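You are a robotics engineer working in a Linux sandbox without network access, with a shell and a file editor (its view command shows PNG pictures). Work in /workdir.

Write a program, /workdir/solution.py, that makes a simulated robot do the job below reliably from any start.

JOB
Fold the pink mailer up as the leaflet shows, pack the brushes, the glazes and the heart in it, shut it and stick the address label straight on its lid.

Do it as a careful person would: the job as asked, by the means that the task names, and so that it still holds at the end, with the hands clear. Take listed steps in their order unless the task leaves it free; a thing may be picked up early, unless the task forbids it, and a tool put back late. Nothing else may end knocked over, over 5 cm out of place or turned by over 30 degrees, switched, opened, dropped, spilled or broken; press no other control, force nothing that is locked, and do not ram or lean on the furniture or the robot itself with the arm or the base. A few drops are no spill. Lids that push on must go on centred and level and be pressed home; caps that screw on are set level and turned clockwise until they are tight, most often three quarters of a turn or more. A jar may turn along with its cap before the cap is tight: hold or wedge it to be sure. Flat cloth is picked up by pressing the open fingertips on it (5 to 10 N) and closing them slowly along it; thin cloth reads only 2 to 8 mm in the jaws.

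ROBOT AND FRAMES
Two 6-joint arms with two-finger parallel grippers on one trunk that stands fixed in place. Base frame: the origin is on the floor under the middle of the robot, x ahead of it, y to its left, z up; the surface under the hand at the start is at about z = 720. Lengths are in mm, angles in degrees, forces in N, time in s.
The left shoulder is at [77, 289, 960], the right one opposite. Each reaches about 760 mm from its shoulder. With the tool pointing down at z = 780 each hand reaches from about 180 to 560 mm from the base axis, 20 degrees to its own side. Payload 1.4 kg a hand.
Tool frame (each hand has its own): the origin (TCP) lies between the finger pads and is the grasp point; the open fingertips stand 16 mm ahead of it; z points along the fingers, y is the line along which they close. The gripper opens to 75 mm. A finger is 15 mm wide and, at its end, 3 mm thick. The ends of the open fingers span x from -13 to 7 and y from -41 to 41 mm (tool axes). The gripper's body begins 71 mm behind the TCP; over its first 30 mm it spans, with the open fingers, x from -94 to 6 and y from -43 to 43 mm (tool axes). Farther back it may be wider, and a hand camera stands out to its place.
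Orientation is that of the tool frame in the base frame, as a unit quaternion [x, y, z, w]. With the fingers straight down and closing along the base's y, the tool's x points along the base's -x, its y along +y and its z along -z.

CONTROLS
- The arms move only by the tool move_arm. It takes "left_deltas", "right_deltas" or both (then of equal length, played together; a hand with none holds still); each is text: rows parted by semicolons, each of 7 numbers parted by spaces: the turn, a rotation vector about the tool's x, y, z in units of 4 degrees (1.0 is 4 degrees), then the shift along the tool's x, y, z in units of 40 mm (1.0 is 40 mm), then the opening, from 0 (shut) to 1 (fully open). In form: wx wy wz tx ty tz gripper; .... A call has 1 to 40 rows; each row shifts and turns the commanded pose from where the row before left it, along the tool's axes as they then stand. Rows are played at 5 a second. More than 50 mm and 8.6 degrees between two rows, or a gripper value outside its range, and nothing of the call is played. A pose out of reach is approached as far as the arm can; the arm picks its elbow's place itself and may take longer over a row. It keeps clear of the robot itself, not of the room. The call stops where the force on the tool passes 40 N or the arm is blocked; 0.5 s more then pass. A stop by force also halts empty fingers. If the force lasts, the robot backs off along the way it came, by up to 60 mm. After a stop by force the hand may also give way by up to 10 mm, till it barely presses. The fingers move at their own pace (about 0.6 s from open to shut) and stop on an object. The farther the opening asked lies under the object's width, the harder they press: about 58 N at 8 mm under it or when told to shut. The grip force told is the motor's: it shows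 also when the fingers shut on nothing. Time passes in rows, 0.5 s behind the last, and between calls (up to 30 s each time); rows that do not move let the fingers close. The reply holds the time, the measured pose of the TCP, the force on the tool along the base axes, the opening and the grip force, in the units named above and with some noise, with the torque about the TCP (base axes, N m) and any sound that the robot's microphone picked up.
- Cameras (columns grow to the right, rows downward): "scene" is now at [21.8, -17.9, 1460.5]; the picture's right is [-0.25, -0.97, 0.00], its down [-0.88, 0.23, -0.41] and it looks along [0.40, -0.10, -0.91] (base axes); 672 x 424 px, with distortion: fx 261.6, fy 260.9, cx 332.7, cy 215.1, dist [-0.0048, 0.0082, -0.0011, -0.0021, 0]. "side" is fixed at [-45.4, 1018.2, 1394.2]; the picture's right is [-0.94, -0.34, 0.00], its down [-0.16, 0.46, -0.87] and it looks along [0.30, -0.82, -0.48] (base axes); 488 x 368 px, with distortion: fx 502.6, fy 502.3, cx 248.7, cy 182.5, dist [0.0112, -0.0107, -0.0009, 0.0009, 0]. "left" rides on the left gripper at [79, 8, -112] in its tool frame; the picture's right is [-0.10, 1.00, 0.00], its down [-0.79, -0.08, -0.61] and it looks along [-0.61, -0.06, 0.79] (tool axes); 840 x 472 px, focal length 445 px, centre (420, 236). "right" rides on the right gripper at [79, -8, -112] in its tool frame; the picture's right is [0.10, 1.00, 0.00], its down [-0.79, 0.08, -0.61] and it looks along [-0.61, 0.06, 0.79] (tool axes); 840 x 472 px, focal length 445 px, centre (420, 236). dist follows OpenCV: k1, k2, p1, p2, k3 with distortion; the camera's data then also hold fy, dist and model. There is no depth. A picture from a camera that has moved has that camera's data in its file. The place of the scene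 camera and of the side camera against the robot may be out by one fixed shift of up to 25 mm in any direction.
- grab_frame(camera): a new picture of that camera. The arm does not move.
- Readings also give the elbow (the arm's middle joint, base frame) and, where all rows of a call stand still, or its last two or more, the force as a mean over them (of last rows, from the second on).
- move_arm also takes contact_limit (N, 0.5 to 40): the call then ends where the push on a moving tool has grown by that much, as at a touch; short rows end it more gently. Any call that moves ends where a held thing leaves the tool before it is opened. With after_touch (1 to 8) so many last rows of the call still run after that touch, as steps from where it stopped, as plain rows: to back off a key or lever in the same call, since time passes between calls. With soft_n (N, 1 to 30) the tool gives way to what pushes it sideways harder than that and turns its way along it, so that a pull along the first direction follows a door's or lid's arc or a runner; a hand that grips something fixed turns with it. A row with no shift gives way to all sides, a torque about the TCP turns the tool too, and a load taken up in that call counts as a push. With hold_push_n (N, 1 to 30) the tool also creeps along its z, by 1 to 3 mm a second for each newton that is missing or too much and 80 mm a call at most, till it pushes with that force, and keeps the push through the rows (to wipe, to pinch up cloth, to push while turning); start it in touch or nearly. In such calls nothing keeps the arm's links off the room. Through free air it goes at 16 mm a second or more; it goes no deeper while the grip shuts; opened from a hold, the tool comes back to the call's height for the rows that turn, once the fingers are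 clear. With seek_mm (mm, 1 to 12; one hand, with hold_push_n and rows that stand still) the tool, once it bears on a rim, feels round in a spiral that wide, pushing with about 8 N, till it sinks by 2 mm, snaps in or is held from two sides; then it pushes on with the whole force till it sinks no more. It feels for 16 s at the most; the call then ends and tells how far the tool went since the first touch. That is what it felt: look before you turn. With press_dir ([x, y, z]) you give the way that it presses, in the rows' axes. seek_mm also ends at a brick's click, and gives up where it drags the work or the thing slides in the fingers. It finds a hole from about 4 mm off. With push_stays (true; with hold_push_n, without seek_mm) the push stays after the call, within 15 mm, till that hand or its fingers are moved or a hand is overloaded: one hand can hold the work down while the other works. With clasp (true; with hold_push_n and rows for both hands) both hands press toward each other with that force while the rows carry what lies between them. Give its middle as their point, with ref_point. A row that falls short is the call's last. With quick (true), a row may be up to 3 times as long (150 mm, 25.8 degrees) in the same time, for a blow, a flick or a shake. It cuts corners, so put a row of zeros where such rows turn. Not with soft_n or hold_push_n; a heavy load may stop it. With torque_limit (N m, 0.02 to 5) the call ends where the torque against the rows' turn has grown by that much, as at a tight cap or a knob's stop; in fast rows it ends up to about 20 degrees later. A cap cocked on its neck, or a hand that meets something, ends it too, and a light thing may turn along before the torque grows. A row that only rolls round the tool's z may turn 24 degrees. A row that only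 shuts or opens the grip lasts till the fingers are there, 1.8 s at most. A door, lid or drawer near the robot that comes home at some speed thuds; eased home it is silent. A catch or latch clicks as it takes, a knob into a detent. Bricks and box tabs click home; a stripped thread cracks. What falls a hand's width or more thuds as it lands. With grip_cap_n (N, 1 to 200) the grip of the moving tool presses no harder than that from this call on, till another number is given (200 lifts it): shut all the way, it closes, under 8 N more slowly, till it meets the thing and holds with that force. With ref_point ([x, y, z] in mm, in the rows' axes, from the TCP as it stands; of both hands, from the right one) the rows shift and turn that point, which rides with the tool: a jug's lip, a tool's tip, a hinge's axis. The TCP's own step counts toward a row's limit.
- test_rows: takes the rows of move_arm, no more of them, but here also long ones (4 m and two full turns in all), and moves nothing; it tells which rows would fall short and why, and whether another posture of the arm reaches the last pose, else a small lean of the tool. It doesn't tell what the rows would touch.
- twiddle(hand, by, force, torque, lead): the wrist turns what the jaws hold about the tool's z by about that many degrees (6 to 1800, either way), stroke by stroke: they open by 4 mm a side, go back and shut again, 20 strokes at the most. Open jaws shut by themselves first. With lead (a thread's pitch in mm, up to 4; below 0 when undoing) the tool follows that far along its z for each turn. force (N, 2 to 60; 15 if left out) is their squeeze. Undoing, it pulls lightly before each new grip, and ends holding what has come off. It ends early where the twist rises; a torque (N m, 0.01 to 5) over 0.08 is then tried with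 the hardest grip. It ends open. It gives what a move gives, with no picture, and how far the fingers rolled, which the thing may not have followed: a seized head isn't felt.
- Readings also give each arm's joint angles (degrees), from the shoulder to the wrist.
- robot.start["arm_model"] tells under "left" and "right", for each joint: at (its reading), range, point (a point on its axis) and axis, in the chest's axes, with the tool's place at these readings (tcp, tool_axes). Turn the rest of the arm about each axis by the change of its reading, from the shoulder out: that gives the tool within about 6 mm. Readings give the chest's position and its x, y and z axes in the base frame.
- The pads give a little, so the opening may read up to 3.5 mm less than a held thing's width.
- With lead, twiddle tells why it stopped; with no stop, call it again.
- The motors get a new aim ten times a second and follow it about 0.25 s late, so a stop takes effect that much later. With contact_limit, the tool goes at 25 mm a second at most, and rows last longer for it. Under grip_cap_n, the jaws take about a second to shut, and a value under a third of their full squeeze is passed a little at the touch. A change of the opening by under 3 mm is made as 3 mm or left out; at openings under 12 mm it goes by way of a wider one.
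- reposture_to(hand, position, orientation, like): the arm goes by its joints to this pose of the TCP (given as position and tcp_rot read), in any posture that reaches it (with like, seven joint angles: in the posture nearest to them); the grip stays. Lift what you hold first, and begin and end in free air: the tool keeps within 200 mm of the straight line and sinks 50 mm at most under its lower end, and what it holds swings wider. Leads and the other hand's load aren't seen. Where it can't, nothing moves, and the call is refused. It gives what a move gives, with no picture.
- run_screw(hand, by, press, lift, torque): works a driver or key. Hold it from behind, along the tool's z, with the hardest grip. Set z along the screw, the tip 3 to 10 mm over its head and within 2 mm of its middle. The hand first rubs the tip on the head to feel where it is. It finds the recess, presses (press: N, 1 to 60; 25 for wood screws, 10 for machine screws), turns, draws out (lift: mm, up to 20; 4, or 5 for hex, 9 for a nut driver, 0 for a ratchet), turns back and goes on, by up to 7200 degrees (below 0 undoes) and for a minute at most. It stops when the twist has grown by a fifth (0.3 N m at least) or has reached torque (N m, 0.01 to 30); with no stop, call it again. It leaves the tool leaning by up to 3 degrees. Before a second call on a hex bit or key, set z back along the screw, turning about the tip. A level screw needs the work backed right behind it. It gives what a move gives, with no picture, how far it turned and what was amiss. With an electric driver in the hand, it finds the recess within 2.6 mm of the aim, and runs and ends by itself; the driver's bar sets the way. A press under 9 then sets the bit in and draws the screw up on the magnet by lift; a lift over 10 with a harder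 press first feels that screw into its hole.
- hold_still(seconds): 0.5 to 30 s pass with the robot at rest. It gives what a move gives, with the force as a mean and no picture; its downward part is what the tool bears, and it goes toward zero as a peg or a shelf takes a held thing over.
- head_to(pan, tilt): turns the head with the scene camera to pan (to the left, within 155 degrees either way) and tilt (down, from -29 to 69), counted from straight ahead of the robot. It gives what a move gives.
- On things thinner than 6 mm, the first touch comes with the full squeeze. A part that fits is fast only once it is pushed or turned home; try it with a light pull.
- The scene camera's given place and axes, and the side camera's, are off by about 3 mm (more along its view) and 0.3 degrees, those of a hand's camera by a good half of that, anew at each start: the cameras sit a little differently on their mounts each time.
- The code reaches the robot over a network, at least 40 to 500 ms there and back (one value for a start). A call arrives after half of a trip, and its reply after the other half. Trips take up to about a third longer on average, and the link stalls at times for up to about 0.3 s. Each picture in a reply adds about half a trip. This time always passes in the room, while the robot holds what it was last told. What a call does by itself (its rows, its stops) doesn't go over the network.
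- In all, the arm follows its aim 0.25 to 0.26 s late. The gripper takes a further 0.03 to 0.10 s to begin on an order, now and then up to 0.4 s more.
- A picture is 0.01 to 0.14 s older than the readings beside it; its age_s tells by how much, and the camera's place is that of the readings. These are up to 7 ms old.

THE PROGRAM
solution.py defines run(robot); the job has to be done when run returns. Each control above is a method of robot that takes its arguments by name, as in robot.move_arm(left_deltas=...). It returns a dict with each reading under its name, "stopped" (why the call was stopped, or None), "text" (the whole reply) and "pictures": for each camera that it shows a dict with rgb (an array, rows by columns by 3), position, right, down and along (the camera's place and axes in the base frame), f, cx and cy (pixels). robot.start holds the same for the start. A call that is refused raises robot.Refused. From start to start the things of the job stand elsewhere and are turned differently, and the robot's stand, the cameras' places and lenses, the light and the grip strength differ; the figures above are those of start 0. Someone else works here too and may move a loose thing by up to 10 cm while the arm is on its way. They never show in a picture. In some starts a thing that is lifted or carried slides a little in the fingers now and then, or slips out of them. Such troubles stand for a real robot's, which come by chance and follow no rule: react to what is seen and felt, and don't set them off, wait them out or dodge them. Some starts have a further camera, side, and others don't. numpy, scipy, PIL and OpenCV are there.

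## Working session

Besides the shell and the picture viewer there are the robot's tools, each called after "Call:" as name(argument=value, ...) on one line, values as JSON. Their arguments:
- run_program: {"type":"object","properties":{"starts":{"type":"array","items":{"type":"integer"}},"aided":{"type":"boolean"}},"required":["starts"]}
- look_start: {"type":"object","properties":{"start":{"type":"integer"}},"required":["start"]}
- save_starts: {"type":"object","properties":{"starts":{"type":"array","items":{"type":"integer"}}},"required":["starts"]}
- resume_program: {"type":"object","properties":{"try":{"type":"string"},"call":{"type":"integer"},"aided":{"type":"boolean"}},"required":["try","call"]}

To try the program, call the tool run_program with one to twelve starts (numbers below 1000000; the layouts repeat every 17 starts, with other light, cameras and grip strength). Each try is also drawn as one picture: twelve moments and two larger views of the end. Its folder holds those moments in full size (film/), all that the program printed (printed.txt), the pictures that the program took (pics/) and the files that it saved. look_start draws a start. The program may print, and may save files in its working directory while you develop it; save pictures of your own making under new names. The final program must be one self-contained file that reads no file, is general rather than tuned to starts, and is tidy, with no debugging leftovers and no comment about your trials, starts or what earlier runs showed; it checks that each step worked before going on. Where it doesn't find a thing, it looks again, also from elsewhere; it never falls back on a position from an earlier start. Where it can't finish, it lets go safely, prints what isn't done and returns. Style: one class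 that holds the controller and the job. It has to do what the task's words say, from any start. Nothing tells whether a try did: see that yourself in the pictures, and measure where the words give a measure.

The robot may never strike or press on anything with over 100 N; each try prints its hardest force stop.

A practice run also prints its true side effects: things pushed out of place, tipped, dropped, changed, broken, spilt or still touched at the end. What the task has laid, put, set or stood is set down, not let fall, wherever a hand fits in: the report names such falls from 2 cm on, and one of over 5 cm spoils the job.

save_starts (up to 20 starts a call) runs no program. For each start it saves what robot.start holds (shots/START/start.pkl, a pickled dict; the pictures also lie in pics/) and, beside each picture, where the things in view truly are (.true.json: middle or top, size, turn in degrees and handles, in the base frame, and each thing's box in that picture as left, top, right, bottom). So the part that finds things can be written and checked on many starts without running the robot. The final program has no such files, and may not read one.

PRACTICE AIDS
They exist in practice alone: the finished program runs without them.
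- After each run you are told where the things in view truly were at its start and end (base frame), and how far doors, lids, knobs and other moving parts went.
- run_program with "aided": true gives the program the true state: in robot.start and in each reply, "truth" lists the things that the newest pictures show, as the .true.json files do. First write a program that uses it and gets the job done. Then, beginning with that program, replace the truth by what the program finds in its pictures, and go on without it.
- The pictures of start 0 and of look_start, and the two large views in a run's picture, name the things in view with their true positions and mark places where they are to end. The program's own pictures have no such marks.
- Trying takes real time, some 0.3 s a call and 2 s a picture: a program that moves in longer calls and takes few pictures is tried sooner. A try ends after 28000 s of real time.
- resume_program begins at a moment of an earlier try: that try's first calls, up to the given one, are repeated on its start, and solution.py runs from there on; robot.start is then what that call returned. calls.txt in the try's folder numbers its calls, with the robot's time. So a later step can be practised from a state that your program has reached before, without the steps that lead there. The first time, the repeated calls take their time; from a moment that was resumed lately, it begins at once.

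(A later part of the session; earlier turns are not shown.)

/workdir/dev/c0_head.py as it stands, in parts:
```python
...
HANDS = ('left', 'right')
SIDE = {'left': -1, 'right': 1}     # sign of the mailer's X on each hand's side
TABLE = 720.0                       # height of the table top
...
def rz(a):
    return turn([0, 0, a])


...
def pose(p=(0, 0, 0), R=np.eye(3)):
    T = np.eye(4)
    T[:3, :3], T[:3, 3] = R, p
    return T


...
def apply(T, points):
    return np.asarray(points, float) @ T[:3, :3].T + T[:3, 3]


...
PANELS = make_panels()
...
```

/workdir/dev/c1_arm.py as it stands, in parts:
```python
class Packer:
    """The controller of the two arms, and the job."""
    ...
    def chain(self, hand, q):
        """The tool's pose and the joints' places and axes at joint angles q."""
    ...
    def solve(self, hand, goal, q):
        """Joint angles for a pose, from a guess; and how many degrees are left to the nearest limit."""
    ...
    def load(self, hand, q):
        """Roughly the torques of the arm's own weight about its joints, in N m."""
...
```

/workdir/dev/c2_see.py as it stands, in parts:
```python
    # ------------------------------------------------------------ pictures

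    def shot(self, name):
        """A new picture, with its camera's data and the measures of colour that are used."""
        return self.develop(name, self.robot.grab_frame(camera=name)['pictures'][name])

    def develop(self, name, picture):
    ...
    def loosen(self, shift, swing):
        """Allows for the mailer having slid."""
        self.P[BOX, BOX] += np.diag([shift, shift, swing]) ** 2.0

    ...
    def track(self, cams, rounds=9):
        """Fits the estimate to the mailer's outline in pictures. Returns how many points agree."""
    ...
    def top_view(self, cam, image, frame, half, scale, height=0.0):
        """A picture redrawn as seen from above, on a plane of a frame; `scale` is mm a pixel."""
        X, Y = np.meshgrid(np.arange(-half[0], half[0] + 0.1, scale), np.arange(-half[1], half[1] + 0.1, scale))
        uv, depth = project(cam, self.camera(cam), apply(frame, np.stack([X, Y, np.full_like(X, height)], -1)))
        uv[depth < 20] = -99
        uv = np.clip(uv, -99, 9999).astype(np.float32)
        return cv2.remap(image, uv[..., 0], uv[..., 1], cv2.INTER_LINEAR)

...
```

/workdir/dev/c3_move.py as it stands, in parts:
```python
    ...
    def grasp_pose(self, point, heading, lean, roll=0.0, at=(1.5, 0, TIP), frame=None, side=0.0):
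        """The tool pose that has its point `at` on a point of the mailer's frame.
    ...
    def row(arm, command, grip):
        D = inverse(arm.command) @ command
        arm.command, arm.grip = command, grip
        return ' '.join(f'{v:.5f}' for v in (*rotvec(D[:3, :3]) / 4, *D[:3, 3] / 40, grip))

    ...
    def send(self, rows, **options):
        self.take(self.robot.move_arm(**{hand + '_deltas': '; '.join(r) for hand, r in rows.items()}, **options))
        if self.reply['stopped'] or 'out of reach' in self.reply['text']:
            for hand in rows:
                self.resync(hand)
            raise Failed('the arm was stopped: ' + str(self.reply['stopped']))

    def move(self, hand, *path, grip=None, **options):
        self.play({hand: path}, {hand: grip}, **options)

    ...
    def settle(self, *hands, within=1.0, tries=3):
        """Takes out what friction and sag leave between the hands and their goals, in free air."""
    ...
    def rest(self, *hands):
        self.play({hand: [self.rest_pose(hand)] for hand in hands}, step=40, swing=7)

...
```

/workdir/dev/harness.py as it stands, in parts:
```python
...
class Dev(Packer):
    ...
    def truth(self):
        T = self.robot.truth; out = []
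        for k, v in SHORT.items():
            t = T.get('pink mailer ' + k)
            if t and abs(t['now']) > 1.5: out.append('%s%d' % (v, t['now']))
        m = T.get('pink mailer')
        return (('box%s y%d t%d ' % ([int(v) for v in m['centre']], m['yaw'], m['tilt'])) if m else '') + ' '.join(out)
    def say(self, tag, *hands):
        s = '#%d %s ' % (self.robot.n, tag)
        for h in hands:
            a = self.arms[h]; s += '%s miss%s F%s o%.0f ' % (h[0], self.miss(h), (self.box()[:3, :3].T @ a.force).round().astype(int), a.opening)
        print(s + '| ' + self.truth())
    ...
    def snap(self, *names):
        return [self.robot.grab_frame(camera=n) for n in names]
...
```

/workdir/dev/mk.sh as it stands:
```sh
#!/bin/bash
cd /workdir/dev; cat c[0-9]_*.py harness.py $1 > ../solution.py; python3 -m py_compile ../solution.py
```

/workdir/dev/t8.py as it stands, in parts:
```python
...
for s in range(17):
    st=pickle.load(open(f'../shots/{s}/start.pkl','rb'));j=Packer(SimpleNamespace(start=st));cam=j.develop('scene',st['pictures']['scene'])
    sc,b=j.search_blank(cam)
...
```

Call:
resume_program(try="005_start8", call=21, aided=true)

```text
start 8: the program crashed; ended at 67 s after 22 calls; force stops 0; side effects: kit box is still touched; picture: runs/008_start8/film.png
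truly, at the start (base frame, mm): pink mailer middle [375.0, -1.0, 721.0], turned -76.0 degrees; brushes middle [533.0, 399.0, 738.0], turned -58.0 degrees; pink mailer inside top [379.0, 0.0, 723.0], turned -76.0 degrees; glazes middle [471.0, 357.0, 739.0], turned -53.0 degrees; heart middle [419.0, 298.0, 738.0], turned -62.0 degrees; address label middle [413.0, -312.0, 795.0], turned -116.0 degrees; label feeder middle [453.0, -332.0, 757.0], turned -116.0 degrees; pink mailer left inner wall middle [326.0, 192.0, 721.0], turned to 0.0 degrees (shut 90.0, open 0.0); pink mailer left wall top middle [334.0, 159.0, 721.0], turned to -0.0 degrees (shut 90.0, open 0.0); pink mailer left outer wall middle [343.0, 125.0, 721.0], turned to -0.0 degrees (shut 90.0, open 0.0); pink mailer left back ear middle [432.0, 139.0, 721.0], turned to 0.0 degrees (shut 90.0, open 0.0); pink mailer left front ear middle [259.0, 94.0, 721.0], turned to -0.0 degrees (shut 90.0, open 0.0); goods board middle [471.0, 357.0, 725.0], turned -56.0 degrees; pink mailer right inner wall middle [425.0, -194.0, 721.0], turned to 0.0 degrees (shut 90.0, open 0.0); pink mailer right front ear middle [319.0, -140.0, 721.0], turned to -0.0 degrees (shut 90.0, open 0.0); pink mailer left lid wing middle [523.0, 151.0, 721.0], turned to 0.0 degrees (shut 90.0, open 0.0)
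truly, at the end (base frame, mm): pink mailer middle [382.0, -1.0, 721.0], turned -74.0 degrees; brushes middle [533.0, 399.0, 738.0], turned -58.0 degrees; pink mailer inside top [386.0, 0.0, 723.0], turned -74.0 degrees; glazes middle [471.0, 357.0, 739.0], turned -53.0 degrees; heart middle [419.0, 298.0, 738.0], turned -62.0 degrees; address label middle [413.0, -312.0, 795.0], turned -116.0 degrees; pink mailer front wall middle [295.0, -27.0, 722.0], turned to 0.0 degrees (shut 90.0, open 0.0); pink mailer left outer wall middle [345.0, 124.0, 722.0], turned to 0.0 degrees (shut 90.0, open 0.0); pink mailer right front ear middle [331.0, -143.0, 722.0], turned to 0.0 degrees (shut 90.0, open 0.0); pink mailer back wall middle [469.0, 25.0, 721.0], turned to -0.0 degrees (shut 90.0, open 0.0); pink mailer left front ear middle [262.0, 90.0, 722.0], turned to 0.0 degrees (shut 90.0, open 0.0); pink mailer left wall top middle [335.0, 157.0, 722.0], turned to -0.0 degrees (shut 90.0, open 0.0); pink mailer left back ear middle [433.0, 140.0, 722.0], turned to 0.0 degrees (shut 90.0, open 0.0); pink mailer right outer wall middle [419.0, -126.0, 722.0], turned to 0.0 degrees (shut 90.0, open 0.0); pink mailer left inner wall middle [326.0, 190.0, 722.0], turned to -0.0 degrees (shut 90.0, open 0.0); pink mailer right inner wall middle [438.0, -192.0, 722.0], turned to 0.0 degrees (shut 90.0, open 0.0)
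truly, parts that move: pink mailer left inner wall turns from 90 (shut) to 0 (open) degrees: 0 at the start, 0 to 0 on the way, -0 at the end; pink mailer left wall top turns from 90 (shut) to 0 (open) degrees: -0 at the start, -0 to -0 on the way, -0 at the end; pink mailer left outer wall turns from 90 (shut) to 0 (open) degrees: -0 at the start, -0 to -0 on the way, 0 at the end; pink mailer left back ear turns from 90 (shut) to 0 (open) degrees: 0 at the start, 0 to 0 on the way, 0 at the end; pink mailer left front ear turns from 90 (shut) to 0 (open) degrees: -0 at the start, -0 to -0 on the way, 0 at the end; pink mailer right inner wall turns from 90 (shut) to 0 (open) degrees: 0 at the start, 0 to 0 on the way, 0 at the end; pink mailer right front ear turns from 90 (shut) to 0 (open) degrees: -0 at the start, -0 to -0 on the way, 0 at the end; pink mailer left lid wing turns from 90 (shut) to 0 (open) degrees: 0 at the start, 0 to 0 on the way, 0 at the end
#28 hold l miss[ 4.5  3.4 14.6] F[-4 -3 11] o0 | box[376, -1, 721] y-76 t0 
#33 above r miss[ 2.7 -2.1 -0.7] F[-2  2 -2] o30 | box[376, -1, 721] y-76 t0 
#34 y-128 z1 r miss[ 5.2 -4.1  0.1] F[ 1 -2  4] o30 | box[376, -1, 721] y-76 t0 
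#35 y-128 z-1 r miss[ 5.3 -4.1  2. ] F[ 1 -3  6] o30 | box[376, -1, 721] y-76 t0 
#36 y-112 z0 r miss[  4.3 -19.3   0.1] F[ 0 -6  8] o30 | box[376, -1, 721] y-76 t0 
#37 push r miss[  4.  -33.3  -1.9] F[-1 -8 10] o30 l miss[ 5.9 17.5 15. ] F[-2  2  7] o0 | box[376, -1, 721] y-76 t0 
#39 a8 r miss[  3.8 -17.2  -6.3] F[-1 -1 -2] o30 l miss[ 7.3 16.  15. ] F[-1  1  1] o0 | box[382, -1, 721] y-74 t0 
#40 a16 r miss[-2.8 -3.9 -0.7] F[0 0 0] o30 l miss[ 7.3 15.8 15. ] F[-1  1  3] o0 | box[382, -1, 721] y-74 t0 
#42 a25 r miss[-5.  -1.4 -1.1] F[ 0  0 -1] o30 l miss[ 7.4 15.6 15. ] F[0 2 3] o0 | box[382, -1, 721] y-74 t0 
  !43 None ['right hand out of reach, approached as far as the arm can: row 3 (row 3: the arm would meet the other arm; short by 3.0 mm and 0.0 degrees)']
Traceback (most recent call last):
  File "solution.py", line 645, in run
    try: experiment(j)
         ~~~~~~~~~~^^^
  File "solution.py", line 659, in experiment
    j.move('right',R(-59-63*np.cos(np.radians(a))+25*np.cos(np.radians(a)),(63-25)*np.sin(np.radians(a))+3),step=4); j.say('a%d'%a,'right','left')
    ~~~~~~^^^^^^^^^^^^^^^^^^^^^^^^^^^^^^^^^^^^^^^^^^^^^^^^^^^^^^^^^^^^^^^^^^^^^^^^^^^^^^^^^^^^^^^^^^^^^^^^^^^^^^^^^
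  File "solution.py", line 530, in move
    self.play({hand: path}, {hand: grip}, **options)
    ~~~~~~~~~^^^^^^^^^^^^^^^^^^^^^^^^^^^^^^^^^^^^^^^
  File "solution.py", line 520, in play
    self.send({hand: r[k:k + 40] for hand, r in rows.items()}, **options)
    ~~~~~~~~~^^^^^^^^^^^^^^^^^^^^^^^^^^^^^^^^^^^^^^^^^^^^^^^^^^^^^^^^^^^^
  File "solution.py", line 616, in send
    super().send(rows, **o)
    ~~~~~~~~~~~~^^^^^^^^^^^
  File "solution.py", line 527, in send
    raise Failed('the arm was stopped: ' + str(self.reply['stopped']))
<run_path>.Failed: the arm was stopped: None
```

```bash
cd /workdir/dev; cat > e3.py <<'EOF'
CK='/workdir/runs/005_start8/ck_cal.pkl'
def experiment(j):
    j.snap('scene')
    # A = inner finger (tool -y), tip on the floor
    R=lambda y,z,o,s=0: j.grasp_pose([40,y,z],180,0,at=(1.5,-o/2-1,16),side=s)
    j.move('right',R(-49,60,75,-2),grip=1); j.move('right',R(-49,12,75,-2)); j.settle('right'); j.say('above','right')
    for z in (2,-3,-7): j.move('right',R(-49,z,75,-2),step=3); j.say('z%d'%z,'right')
    j.snap('right')
    j.move('right',R(-52,-7,69,-2),grip=69/75); j.say('close','right')
    j.snap('right')
    for s,o in ((4,69),(8,66),(15,66),(22,66),(30,63)):
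        j.move('right',R(-53,-7,o,s),grip=o/75,swing=2); j.say('s%d'%s,'right')
        if s in (8,30): j.snap('right')
    j.snap('side','scene'); j.say('peak')
    j.move('right',R(-53,-7,63,30),grip=1); j.say('open','right')
    j.snap('right')
    j.move('right',R(-53,60,75,30),step=5); j.say('back','right')
    j.robot.hold_still(seconds=5); j.say('5s')
    j.snap('scene'); j.say('end')
EOF
./mk.sh e3.py
```

```text
(no output)
```

Call:
resume_program(try="005_start8", call=21, aided=true)

```text
start 8: the program crashed; ended at 61 s after 23 calls; force stops 0; side effects: kit box is still touched; picture: runs/009_start8/film.png
truly, at the start (base frame, mm): pink mailer middle [375.0, -1.0, 721.0], turned -76.0 degrees; brushes middle [533.0, 399.0, 738.0], turned -58.0 degrees; pink mailer inside top [379.0, 0.0, 723.0], turned -76.0 degrees; glazes middle [471.0, 357.0, 739.0], turned -53.0 degrees; heart middle [419.0, 298.0, 738.0], turned -62.0 degrees; address label middle [413.0, -312.0, 795.0], turned -116.0 degrees; label feeder middle [453.0, -332.0, 757.0], turned -116.0 degrees; pink mailer left inner wall middle [326.0, 192.0, 721.0], turned to 0.0 degrees (shut 90.0, open 0.0); pink mailer left wall top middle [334.0, 159.0, 721.0], turned to -0.0 degrees (shut 90.0, open 0.0); pink mailer left outer wall middle [343.0, 125.0, 721.0], turned to -0.0 degrees (shut 90.0, open 0.0); pink mailer left back ear middle [432.0, 139.0, 721.0], turned to 0.0 degrees (shut 90.0, open 0.0); pink mailer left front ear middle [259.0, 94.0, 721.0], turned to -0.0 degrees (shut 90.0, open 0.0); goods board middle [471.0, 357.0, 725.0], turned -56.0 degrees; pink mailer right inner wall middle [425.0, -194.0, 721.0], turned to 0.0 degrees (shut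 90.0, open 0.0); pink mailer right front ear middle [319.0, -140.0, 721.0], turned to -0.0 degrees (shut 90.0, open 0.0); pink mailer left lid wing middle [523.0, 151.0, 721.0], turned to 0.0 degrees (shut 90.0, open 0.0)
truly, at the end (base frame, mm): pink mailer middle [378.0, 0.0, 721.0], turned -76.0 degrees; brushes middle [533.0, 399.0, 738.0], turned -58.0 degrees; pink mailer inside top [382.0, 1.0, 723.0], turned -76.0 degrees; glazes middle [471.0, 357.0, 739.0], turned -53.0 degrees; heart middle [419.0, 298.0, 738.0], turned -62.0 degrees; address label middle [413.0, -312.0, 795.0], turned -116.0 degrees; pink mailer front wall middle [290.0, -22.0, 722.0], turned to 0.3 degrees (shut 90.0, open 0.0); pink mailer right front ear middle [321.0, -140.0, 722.0], turned to 0.0 degrees (shut 90.0, open 0.0); pink mailer right outer wall middle [410.0, -126.0, 722.0], turned to 0.0 degrees (shut 90.0, open 0.0); pink mailer left front ear middle [261.0, 95.0, 722.0], turned to 0.0 degrees (shut 90.0, open 0.0); pink mailer back wall middle [466.0, 23.0, 722.0], turned to 0.0 degrees (shut 90.0, open 0.0); pink mailer right inner wall middle [427.0, -193.0, 722.0], turned to -0.0 degrees (shut 90.0, open 0.0); pink mailer left outer wall middle [345.0, 126.0, 722.0], turned to 0.0 degrees (shut 90.0, open 0.0); pink mailer right back ear middle [494.0, -95.0, 722.0], turned to 0.0 degrees (shut 90.0, open 0.0); pink mailer left wall top middle [337.0, 160.0, 722.0], turned to 0.0 degrees (shut 90.0, open 0.0); pink mailer left back ear middle [434.0, 140.0, 722.0], turned to 0.0 degrees (shut 90.0, open 0.0)
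truly, parts that move: pink mailer left inner wall turns from 90 (shut) to 0 (open) degrees: 0 at the start, 0 to 0 on the way, 0 at the end; pink mailer left wall top turns from 90 (shut) to 0 (open) degrees: -0 at the start, -0 to -0 on the way, 0 at the end; pink mailer left outer wall turns from 90 (shut) to 0 (open) degrees: -0 at the start, -0 to 0.1 on the way, 0 at the end; pink mailer left back ear turns from 90 (shut) to 0 (open) degrees: 0 at the start, 0 to 0 on the way, 0 at the end; pink mailer left front ear turns from 90 (shut) to 0 (open) degrees: -0 at the start, -0 to -0 on the way, 0 at the end; pink mailer right inner wall turns from 90 (shut) to 0 (open) degrees: 0 at the start, 0 to 0 on the way, -0 at the end; pink mailer right front ear turns from 90 (shut) to 0 (open) degrees: -0 at the start, -0 to -0 on the way, 0 at the end; pink mailer left lid wing turns from 90 (shut) to 0 (open) degrees: 0 at the start, 0 to 0 on the way, 0 at the end
#27 above r miss[-0.6  1.3  0.7] F[ 1 -1 -1] o75 | box[375, -1, 721] y-76 t0 
#28 z2 r miss[0.8 0.6 1.4] F[0 0 3] o75 | box[375, -1, 721] y-76 t0 
#29 z-3 r miss[1.1 0.8 6.1] F[0 0 6] o75 | box[375, -1, 721] y-76 t0 
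#30 z-7 r miss[1.4 0.9 9.9] F[-1 -2  9] o75 | box[375, -1, 721] y-76 t0 
#32 close r miss[ 1.2  0.8 10. ] F[ 0 -1  8] o70 | box[376, -1, 721] y-76 t0 
#34 s4 r miss[-0.4  1.3  9.8] F[ 0 -3  6] o70 | box[376, -1, 721] y-76 t0 F6
#35 s8 r miss[-0.6 -0.1 10.1] F[ 1 -3  6] o66 | box[378, 0, 721] y-76 t0 
#37 s15 r miss[-0.2 -1.  10.4] F[ 1 -3  5] o66 | box[378, 0, 721] y-76 t0 
#38 s22 r miss[-0.2 -1.  10.9] F[ 0 -3  6] o66 | box[378, 0, 721] y-76 t0 
#39 s30 r miss[-0.2 -1.4 10.8] F[ 1 -2  5] o63 | box[378, 0, 721] y-76 t0 
#42 peak | box[378, 0, 721] y-76 t0 
#43 open r miss[-0.5 -5.2 14.7] F[ 0 -1  5] o74 | box[378, 0, 721] y-76 t0 
Traceback (most recent call last):
  File "solution.py", line 645, in run
    try: experiment(j)
         ~~~~~~~~~~^^^
  File "solution.py", line 663, in experiment
    j.move('right',R(-53,60,75,30),step=5); j.say('back','right')
    ~~~~~~^^^^^^^^^^^^^^^^^^^^^^^^^^^^^^^^
  File "solution.py", line 530, in move
    self.play({hand: path}, {hand: grip}, **options)
    ~~~~~~~~~^^^^^^^^^^^^^^^^^^^^^^^^^^^^^^^^^^^^^^^
  File "solution.py", line 518, in play
    rows[hand] = self.rows(hand, spread, np.full(count, self.arms[hand].grip if grip is None else grip))
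                 ~~~~~~~~~^^^^^^^^^^^^^^^^^^^^^^^^^^^^^^^^^^^^^^^^^^^^^^^^^^^^^^^^^^^^^^^^^^^^^^^^^^^^^^
  File "solution.py", line 489, in rows
    raise Failed(f'the {hand} arm cannot reach {goal[:3, 3].round()}')
<run_path>.Failed: the right arm cannot reach [312. -57. 804.]
```

```bash
cd /workdir/dev; cat > mont.py <<'EOF'
import sys,glob,os
from PIL import Image, ImageDraw
# usage: mont.py run cols scale [crop x0,y0,x1,y1] patterns...
run=sys.argv[1]
d=sorted(glob.glob('/workdir/runs/%s*'%run))[-1] if run!='last' else sorted(glob.glob('/workdir/runs/*'))[-1]
cols=int(sys.argv[2]); w=int(sys.argv[3]); rest=sys.argv[4:]
crop=None
if rest and rest[0].count(',')==3: crop=tuple(int(v) for v in rest[0].split(',')); rest=rest[1:]
fs=[]
for p in rest: fs+=sorted(glob.glob(d+'/'+p))
ims=[]
for f in fs:
    m=Image.open(f).convert('RGB')
    if f.endswith(('left.png','right.png')): m=m.rotate(180)
    if crop: m=m.crop(crop)
    m=m.resize((w,int(m.height*w/m.width)),Image.LANCZOS)
    ImageDraw.Draw(m).text((3,3),os.path.basename(f),fill=(255,255,0)); ims.append(m)
h=max(m.height for m in ims); rows=(len(ims)+cols-1)//cols
W=Image.new('RGB',(cols*w,rows*h))
for i,m in enumerate(ims): W.paste(m,((i%cols)*w,(i//cols)*h))
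W.save('/tmp/m.png'); print(d,len(ims),W.size)
EOF
python3 mont.py last 2 700 220,150,620,380 'pics/*right.png'; ls ../runs/009_start8/pics
```

```text
/workdir/runs/009_start8 5 (1400, 1206)
029_scene.json
029_scene.png
030_scene.json
030_scene.png
041_right.json
041_right.png
043_right.json
043_right.png
046_right.json
046_right.png
051_right.json
051_right.png
052_side.json
052_side.png
053_scene.json
053_scene.png
055_right.json
055_right.png
```

View /tmp/m.png

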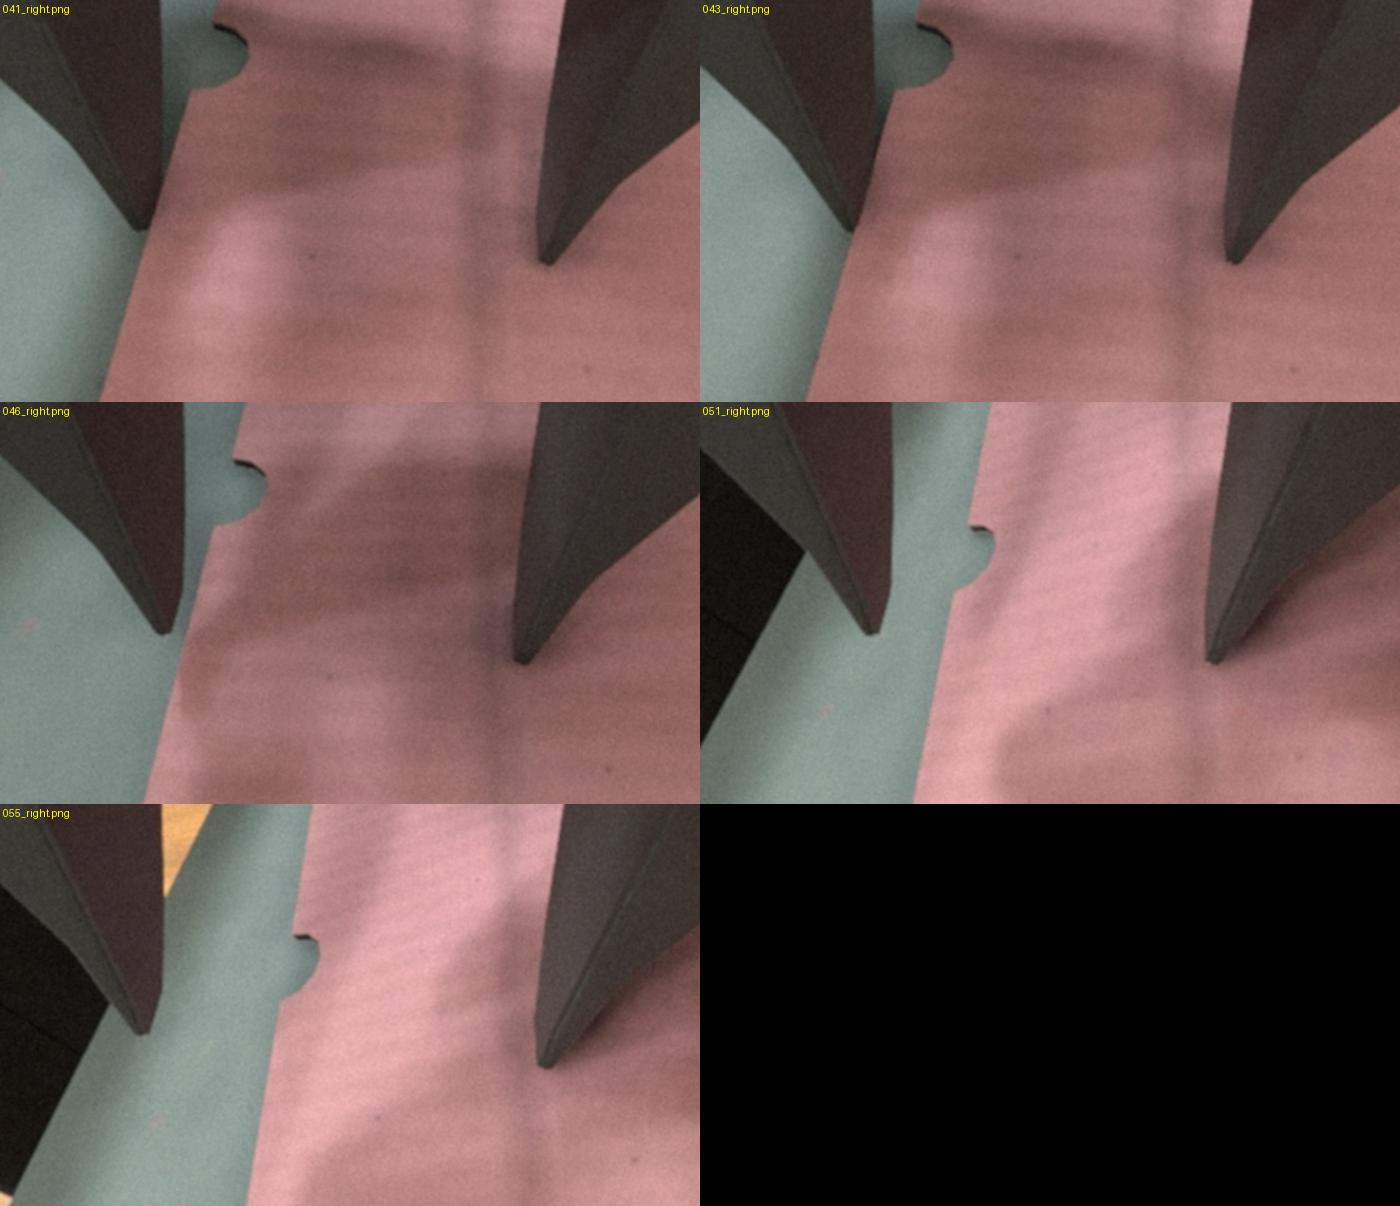

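```bash
cd /workdir/dev; cat > e3.py <<'EOF'
CK='/workdir/runs/005_start8/ck_cal.pkl'
def F(j): return j.robot.truth['pink mailer front wall']['now']
def experiment(j):
    j.snap('scene')
    R=lambda y,z,o,s=0: j.grasp_pose([40,y,z],180,0,at=(1.5,-o/2-1,16),side=s)
    for name,o,cap,steps in (('69',69,200,(5,10,15,20)),('cap4',0,4,(5,10,15,20)),('66',66,200,(5,10,15,20)),('cap8',0,8,(5,10,15,20)),('69fast',69,200,(20,))):
        j.move('right',R(-49,30,75,-2),grip=1,grip_cap_n=200); j.move('right',R(-49,12,75,-2))
        j.loosen(3,1); j.track([j.shot('right')]); j.move('right',R(-49,11,75,-2)); j.settle('right')
        j.move('right',R(-49,-8,75,-2),step=3); j.say(name+' down','right')
        j.move('right',R(-49,-8,75,-2),grip=o/75,grip_cap_n=cap)
        oo=j.arms['right'].opening; out=[]
        for s in steps:
            j.move('right',R(-50,-8,70,s),swing=3); out.append((s,F(j),j.arms['right'].opening))
        print(name,oo,out)
        j.move('right',R(-50,-8,70,20),grip=1); print('released',F(j))
        j.move('right',R(-50,25,75,20),step=8); j.say('up','right')
        if F(j)>3: break
    j.snap('scene'); j.say('end')
EOF
./mk.sh e3.py
```

```text
(no output)
```

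Call:
resume_program(try="005_start8", call=21, aided=true)

```text
start 8: the program ran to its end; ended at 109 s after 60 calls; force stops 0; side effects: none; picture: runs/010_start8/film.png
truly, at the start (base frame, mm): pink mailer middle [375.0, -1.0, 721.0], turned -76.0 degrees; brushes middle [533.0, 399.0, 738.0], turned -58.0 degrees; pink mailer inside top [379.0, 0.0, 723.0], turned -76.0 degrees; glazes middle [471.0, 357.0, 739.0], turned -53.0 degrees; heart middle [419.0, 298.0, 738.0], turned -62.0 degrees; address label middle [413.0, -312.0, 795.0], turned -116.0 degrees; label feeder middle [453.0, -332.0, 757.0], turned -116.0 degrees; pink mailer left inner wall middle [326.0, 192.0, 721.0], turned to 0.0 degrees (shut 90.0, open 0.0); pink mailer left wall top middle [334.0, 159.0, 721.0], turned to -0.0 degrees (shut 90.0, open 0.0); pink mailer left outer wall middle [343.0, 125.0, 721.0], turned to -0.0 degrees (shut 90.0, open 0.0); pink mailer left back ear middle [432.0, 139.0, 721.0], turned to 0.0 degrees (shut 90.0, open 0.0); pink mailer left front ear middle [259.0, 94.0, 721.0], turned to -0.0 degrees (shut 90.0, open 0.0); goods board middle [471.0, 357.0, 725.0], turned -56.0 degrees; pink mailer right inner wall middle [425.0, -194.0, 721.0], turned to 0.0 degrees (shut 90.0, open 0.0); pink mailer right front ear middle [319.0, -140.0, 721.0], turned to -0.0 degrees (shut 90.0, open 0.0); pink mailer left lid wing middle [523.0, 151.0, 721.0], turned to 0.0 degrees (shut 90.0, open 0.0)
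truly, at the end (base frame, mm): pink mailer middle [382.0, 1.0, 722.0], turned -76.0 degrees; brushes middle [533.0, 399.0, 738.0], turned -58.0 degrees; pink mailer inside top [386.0, 2.0, 723.0], turned -76.0 degrees; glazes middle [471.0, 357.0, 739.0], turned -53.0 degrees; heart middle [419.0, 298.0, 738.0], turned -62.0 degrees; address label middle [413.0, -312.0, 795.0], turned -116.0 degrees; pink mailer front wall middle [294.0, -20.0, 724.0], turned to 4.8 degrees (shut 90.0, open 0.0); pink mailer right front ear middle [325.0, -138.0, 724.0], turned to 0.0 degrees (shut 90.0, open 0.0); pink mailer right outer wall middle [413.0, -125.0, 722.0], turned to 0.0 degrees (shut 90.0, open 0.0); pink mailer right wall top middle [422.0, -159.0, 722.0], turned to -0.0 degrees (shut 90.0, open 0.0); pink mailer left front ear middle [266.0, 98.0, 724.0], turned to 0.1 degrees (shut 90.0, open 0.0); pink mailer back wall middle [470.0, 23.0, 721.0], turned to -0.0 degrees (shut 90.0, open 0.0); pink mailer right inner wall middle [430.0, -192.0, 722.0], turned to -0.0 degrees (shut 90.0, open 0.0); pink mailer left outer wall middle [351.0, 128.0, 722.0], turned to 0.0 degrees (shut 90.0, open 0.0); pink mailer right back ear middle [498.0, -95.0, 722.0], turned to 0.0 degrees (shut 90.0, open 0.0); pink mailer left wall top middle [342.0, 161.0, 722.0], turned to -0.0 degrees (shut 90.0, open 0.0)
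truly, parts that move: pink mailer left inner wall turns from 90 (shut) to 0 (open) degrees: 0 at the start, 0 to 0 on the way, 0 at the end; pink mailer left wall top turns from 90 (shut) to 0 (open) degrees: -0 at the start, -0 to -0 on the way, -0 at the end; pink mailer left outer wall turns from 90 (shut) to 0 (open) degrees: -0 at the start, -0 to -0 on the way, 0 at the end; pink mailer left back ear turns from 90 (shut) to 0 (open) degrees: 0 at the start, 0 to 0 on the way, 0 at the end; pink mailer left front ear turns from 90 (shut) to 0 (open) degrees: -0 at the start, -0 to 0.1 on the way, 0.1 at the end; pink mailer right inner wall turns from 90 (shut) to 0 (open) degrees: 0 at the start, 0 to 0 on the way, -0 at the end; pink mailer right front ear turns from 90 (shut) to 0 (open) degrees: -0 at the start, -0 to -0 on the way, 0 at the end; pink mailer left lid wing turns from 90 (shut) to 0 (open) degrees: 0 at the start, 0 to 0 on the way, 0 at the end
#28 69 down r miss[-1.5  2.  11. ] F[ 0  0 10] o75 | box[375, -1, 721] y-76 t0 
69 69.5 [(5, 7.7, 69.2), (10, 0.1, 68.8), (15, 0.1, 68.8), (20, 0.1, 68.8)]
released 0.1
#35 up r miss[-0.6 -0.6 -1.4] F[-1 -1 -1] o75 | box[376, -1, 721] y-76 t0 
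#43 cap4 down r miss[ 1.8 -1.1 10.6] F[ 0 -3 10] o74 | box[376, -1, 721] y-76 t0 
cap4 66.7 [(5, 0.4, 55.0), (10, 0.4, 24.6), (15, 0.1, 9.7), (20, 0.0, 0.0)]
released 0.0
#50 up r miss[-5.5  0.9 -0.1] F[ 0  0 -1] o75 | box[379, 0, 722] y-76 t0 
#58 66 down r miss[ 0.4 -0.5 10.7] F[ 0 -2  7] o75 | box[379, 0, 722] y-76 t0 
66 66.9 [(5, 8.2, 66.7), (10, 13.3, 66.5), (15, 0.0, 65.5), (20, 0.0, 65.5)]
released 0.0
#65 up r miss[-3.2  2.5  0.8] F[ 0  0 -1] o74 | box[379, 0, 722] y-76 t0 
#73 cap8 down r miss[ 2.3 -2.6 11.1] F[ 1 -5  8] o74 | box[379, 0, 721] y-76 t0 
cap8 66.5 [(5, 7.9, 59.8), (10, 12.5, 56.8), (15, 17.3, 56.8), (20, 22.4, 56.8)]
released 4.8
#80 up r miss[-3.3  0.9  1.5] F[-1  2 -2] o75 | box[382, 1, 722] y-76 t0 F4
#81 end | box[382, 1, 722] y-76 t0 F4
```

```bash
cd /workdir/dev
cat > lay.py <<'EOF'
import pickle,json,glob,sys
src=''.join(open(f).read() for f in sorted(glob.glob('c[0-9]_*.py'))); exec(src)
from PIL import Image
tiles=[]
for s in range(17):
    st=pickle.load(open(f'../shots/{s}/start.pkl','rb'))
    j=Packer(SimpleNamespace(start=st))
    cam=j.develop('scene',st['pictures']['scene'])
    T={}
    for f in glob.glob(f'../shots/{s}/pics/*.true.json'):
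        for t in json.load(open(f))['things']: T[t['name']]=t
    sc=3.4
    v=j.top_view(cam,cam.raw,pose([450,0,TABLE],rz(-90)),(680,450),sc)[::-1].copy()
    def px(p): return (int((680-p[1])/sc),int((900-p[0])/sc))
    m=T['pink mailer']; B=pose([*m['centre'][:2],TABLE],rz(m['yaw']))
    for P in PANELS.values(): cv2.polylines(v,[np.array([px(p) for p in apply(B,[(*q,0) for q in P[3]])])],True,(255,0,0),1)
    for n in ('goods board','label feeder'):
        if n in T:
            t=T[n]; a,b=t['size'][0]/2,t['size'][1]/2
            cv2.polylines(v,[np.array([px(p) for p in apply(pose(t['centre'],rz(t['yaw'])),[(a,b,0),(-a,b,0),(-a,-b,0),(a,-b,0)])])],True,(255,255,0),1)
    cv2.line(v,px((150,680)),px((150,-680)),(0,255,0),1)
    for y in (300,-300): cv2.circle(v,px((60,y)),int(500/sc),(0,255,255),1)
    cv2.circle(v,px((330,0)),3,(0,0,255),-1)
    cv2.putText(v,str(s),(5,20),0,0.7,(255,255,255),2)
    tiles.append(v)
tiles+= [0*tiles[0]]*3
Image.fromarray(np.vstack([np.hstack(tiles[i:i+4]) for i in range(0,20,4)])).save('/tmp/m.png')
EOF
python3 lay.py
```

```text
(no output)
```

View /tmp/m.png

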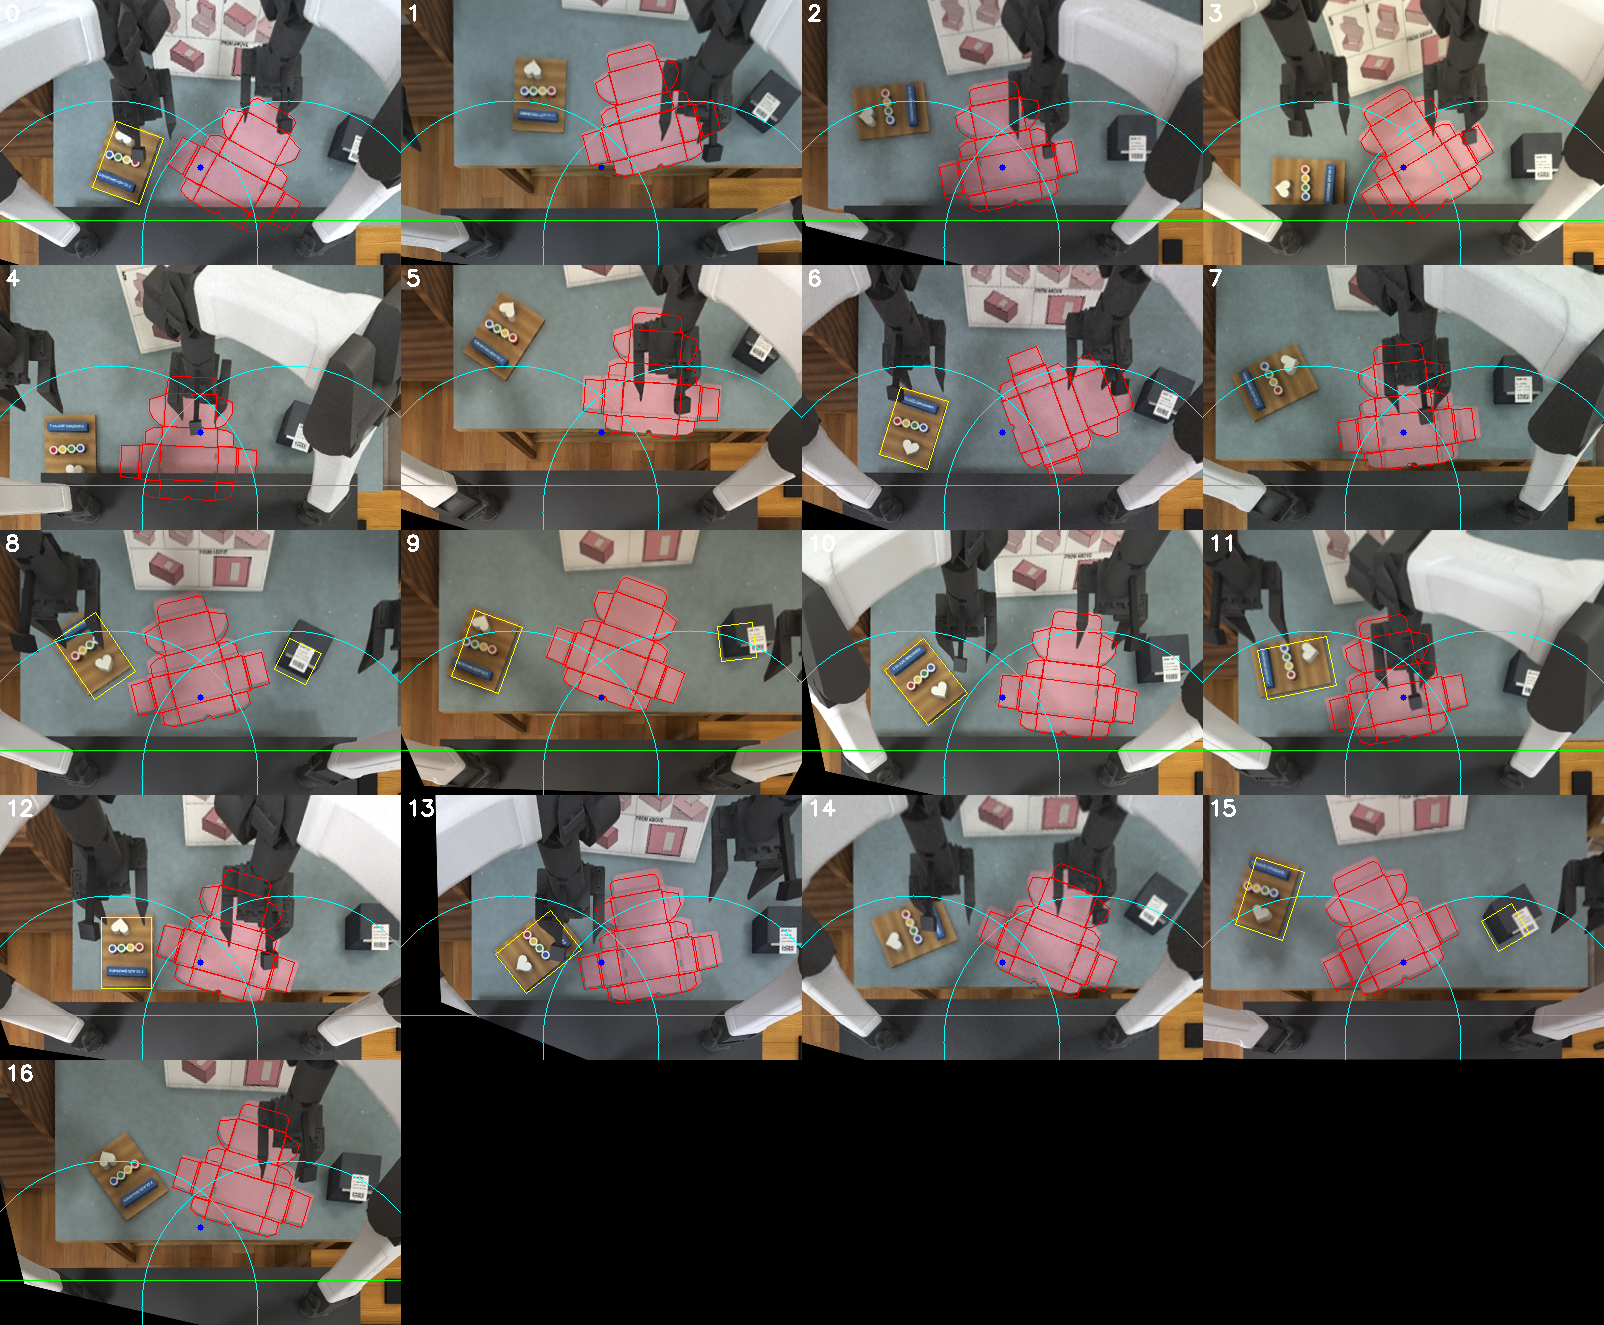

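```bash
cd /workdir/dev; cat > t10.py <<'EOF'
import pickle,json,glob,sys
src=''.join(open(f).read() for f in sorted(glob.glob('c[0-9]_*.py'))); exec(src)
np.set_printoptions(precision=2,suppress=True,linewidth=170)
st=pickle.load(open('../shots/8/start.pkl','rb'))
j=Packer(SimpleNamespace(start=st))
for h in HANDS:
    a=j.arms[h]; T,p,ax=j.chain(h,np.zeros(6)); print(h,a.limits.tolist()); print(np.c_[p,ax]); print(T)
for s in (0,3,9):
    st=pickle.load(open(f'../shots/{s}/start.pkl','rb')); j=Packer(SimpleNamespace(start=st)); T,p,ax=j.chain('left',np.zeros(6)); print(s,p[[0,2,4]].ravel(),T[:3,3])
L=pickle.load(open('../runs/010_start8/logq.pkl','rb'))
for h,n,aim,trim,drag,cmd,q,load in L[:22]: print(n,drag.round(0),cmd-q,(aim-q))
EOF
python3 t10.py
```

```text
left [[-148.0, 173.0], [-88.0, 118.0], [2.0, 175.0], [-88.0, 88.0], [2.0, 178.0], [-118.0, 118.0]]
[[  59.9   299.9   919.3     0.      0.     -1.  ]
 [  79.89  299.83  960.2     0.      1.      0.  ]
 [  79.92  299.86 1224.25    0.      1.      0.  ]
 [  19.99  299.92 1469.26    0.      1.      0.  ]
 [ -19.5   299.94 1543.2    -1.      0.     -0.  ]
 [  19.98  264.57 1543.15    0.      1.      0.  ]]
[[   1.     -0.     -0.     63.98]
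 [  -0.     -0.     -1.    133.63]
 [   0.      1.     -0.   1543.2 ]
 [   0.      0.      0.      1.  ]]
right [[-148.0, 173.0], [-88.0, 118.0], [2.0, 175.0], [-88.0, 88.0], [2.0, 178.0], [-118.0, 118.0]]
[[  59.9  -300.1   919.3     0.      0.      1.  ]
 [  79.94 -300.08  960.2    -0.      1.      0.  ]
 [  79.9  -300.02 1224.16   -0.      1.     -0.  ]
 [  19.82 -300.09 1469.14   -0.      1.     -0.  ]
 [ -19.7  -300.12 1543.14    1.      0.      0.  ]
 [  19.78 -264.82 1543.13    0.      1.     -0.  ]]
[[   1.      0.     -0.     63.78]
 [   0.     -0.      1.   -133.75]
 [   0.     -1.     -0.   1543.12]
 [   0.      0.      0.      1.  ]]
0 [  59.9   300.    919.1    79.92  299.98 1223.96  -19.59  300.   1543.03] [  63.91  133.67 1543.03]
3 [  60.1   300.1   919.1    80.09  300.04 1223.97  -19.45  300.11 1543.04] [  64.04  133.81 1542.99]
9 [  60.    300.1   919.1    79.95  300.09 1224.01  -19.62  300.14 1543.  ] [  63.91  133.79 1542.96]
23 [ 1.  1. -1. -1.  1. -1.] [ 0.04  0.71 -0.59 -0.34  0.25 -0.55] [-0.16  0.01  0.01 -0.04 -0.05 -0.25]
24 [ 1.  1.  1. -1.  1. -1.] [ 0.05  0.78 -0.02 -0.36  0.24 -0.31] [-0.15  0.08 -0.62 -0.06 -0.05 -0.03]
26 [ 1.  1.  1. -1.  1. -1.] [ 0.06  0.46 -0.05 -0.08  0.18 -0.27] [-0.14 -0.01 -0.65  0.22 -0.08  0.03]
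27 [-1.  1. -1.  1.  1. -1.] [-0.04  0.4  -0.47  0.01  0.11 -0.14] [ 0.16 -0.09  0.13 -0.29 -0.08  0.13]
28 [-1.  1.  0. -1.  1. -1.] [-0.09  2.41  0.49 -1.89  0.01 -0.18] [ 0.08  1.7   0.34 -1.59 -0.18  0.06]
29 [-1.  1.  0. -1.  1. -1.] [-0.31  2.33  0.34 -2.04 -0.29 -0.5 ] [-0.12  1.62  0.3  -1.77 -0.48 -0.25]
30 [-1.  1. -1.  1. -1. -1.] [-0.59  2.15 -0.35 -1.48 -0.99 -0.71] [-0.39  1.44  0.25 -1.78 -0.62 -0.44]
31 [-1.  1. -1.  1. -1. -1.] [-0.47  2.2  -0.49 -1.22 -0.86 -0.51] [-0.27  1.49  0.11 -1.52 -0.48 -0.24]
32 [-1.  1. -1.  1. -1. -1.] [-0.47  1.88 -0.07 -1.72 -0.92 -0.61] [-0.27  1.17  0.53 -2.02 -0.55 -0.34]
33 [-1.  1. -1.  1. -1. -1.] [-0.38  2.21 -0.71 -1.18 -0.78 -0.5 ] [-0.18  1.5  -0.11 -1.48 -0.41 -0.23]
34 [-1.  1. -1.  1. -1. -1.] [-0.38  1.98 -0.15 -2.21 -0.39 -0.4 ] [-0.18  1.29  0.41 -2.5  -0.01 -0.13]
35 [-1. -1. -1.  1. -1. -1.] [-0.19 -0.78 -0.73  0.51 -0.32 -0.17] [-0.08 -0.09 -0.13  0.21  0.06 -0.03]
36 [ 1. -1.  1. -1.  1.  1.] [ 0.14 -0.41  0.07 -0.2   0.35  0.34] [-0.06  0.28 -0.53  0.1   0.12  0.01]
37 [ 1.  1.  1. -1.  1.  1.] [ 0.06  0.88 -0.29  0.08  0.35  0.36] [-0.14  0.17 -0.89  0.38  0.13  0.03]
39 [ 1.  1. -0. -1.  1.  1.] [ 0.05  0.51 -0.68  0.17  0.22  0.01] [-0.15 -0.21 -0.44  0.47  0.01 -0.18]
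40 [-1. -1. -0.  1.  1. -1.] [-0.15 -0.7  -0.55  0.09  0.13 -0.36] [ 0.05 -0.01  0.14 -0.21 -0.09 -0.09]
41 [-1. -1.  1. -1.  1. -1.] [-0.11 -0.61  0.18 -0.31  0.14 -0.05] [ 0.05  0.09  0.04 -0.01  0.01  0.31]
42 [-1. -1.  1. -1.  1.  1.] [-0.06 -0.31 -0.07 -0.02  0.15  0.25] [ 0.05  0.29 -0.26  0.29  0.01  0.01]
43 [-1.  1.  1. -1.  1.  1.] [-0.31  2.55  0.14 -2.31 -0.45 -0.12] [-0.23  1.76 -0.04 -2.   -0.59 -0.36]
44 [-1.  1.  1. -1.  1.  1.] [-0.42  2.57 -0.01 -2.16 -0.65 -0.33] [-0.33  1.78 -0.09 -1.88 -0.79 -0.57]
45 [-1.  1. -1.  1. -1. -1.] [-0.3   1.82 -0.09 -1.68 -1.16 -0.71] [-0.19  1.03  0.92 -1.97 -0.72 -0.35]
46 [-1.  1. -1.  1. -1. -1.] [-0.17  1.29  0.23 -0.31 -1.42 -0.4 ] [-0.06  0.5   1.24 -0.59 -0.98 -0.04]
```

```bash
cd /workdir/dev; cat > e4.py <<'EOF'
CK=None
def experiment(j):
    rng=np.random.default_rng(1); log=[]
    j.rest(*HANDS)
    def go(qs):
        rows={}
        for h in HANDS:
            a=j.arms[h]; rows[h]=[j.row(a,j.chain(h,q)[0],1.0) for q in qs[h]]
        Packer.send(j,rows)
        r=j.reply
        for h in HANDS: log.append((h,qs[h][-1],j.arms[h].q,r[h+'_contact_force'],r[h+'_torque'],r['time'],len(qs[h])))
    cur={h:j.arms[h].q.copy() for h in HANDS}
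    for p,head,lean in (((330,300,880),0,5),((480,200,900),-20,25),((300,170,900),-70,25)):
        base={}
        for h in HANDS:
            s=-SIDE[h]
            base[h],m=j.solve(h,j.grasp_pose([p[0],s*p[1],p[2]],s*head,lean,0,frame=np.eye(4)),cur[h]); print(h,base[h],m)
        go({h:np.linspace(cur[h],base[h],25)[1:] for h in HANDS}); cur=base.copy()
        for k in range(36):
            amp=(2.5,2.5,1.0,0.4)[k%4]; n=(1,4,1,1)[k%4]
            new={h:cur[h]+np.clip(0.3*(base[h]-cur[h])+rng.uniform(-amp,amp,6),-2.2,2.2) for h in HANDS}
            go({h:np.linspace(cur[h],new[h],n+1)[1:] for h in HANDS}); cur=new
            if k%12==11: go({h:[cur[h]]*8 for h in HANDS})
    pickle.dump(log,open('fr.pkl','wb'))
EOF
./mk.sh e4.py
```

```text
(no output)
```

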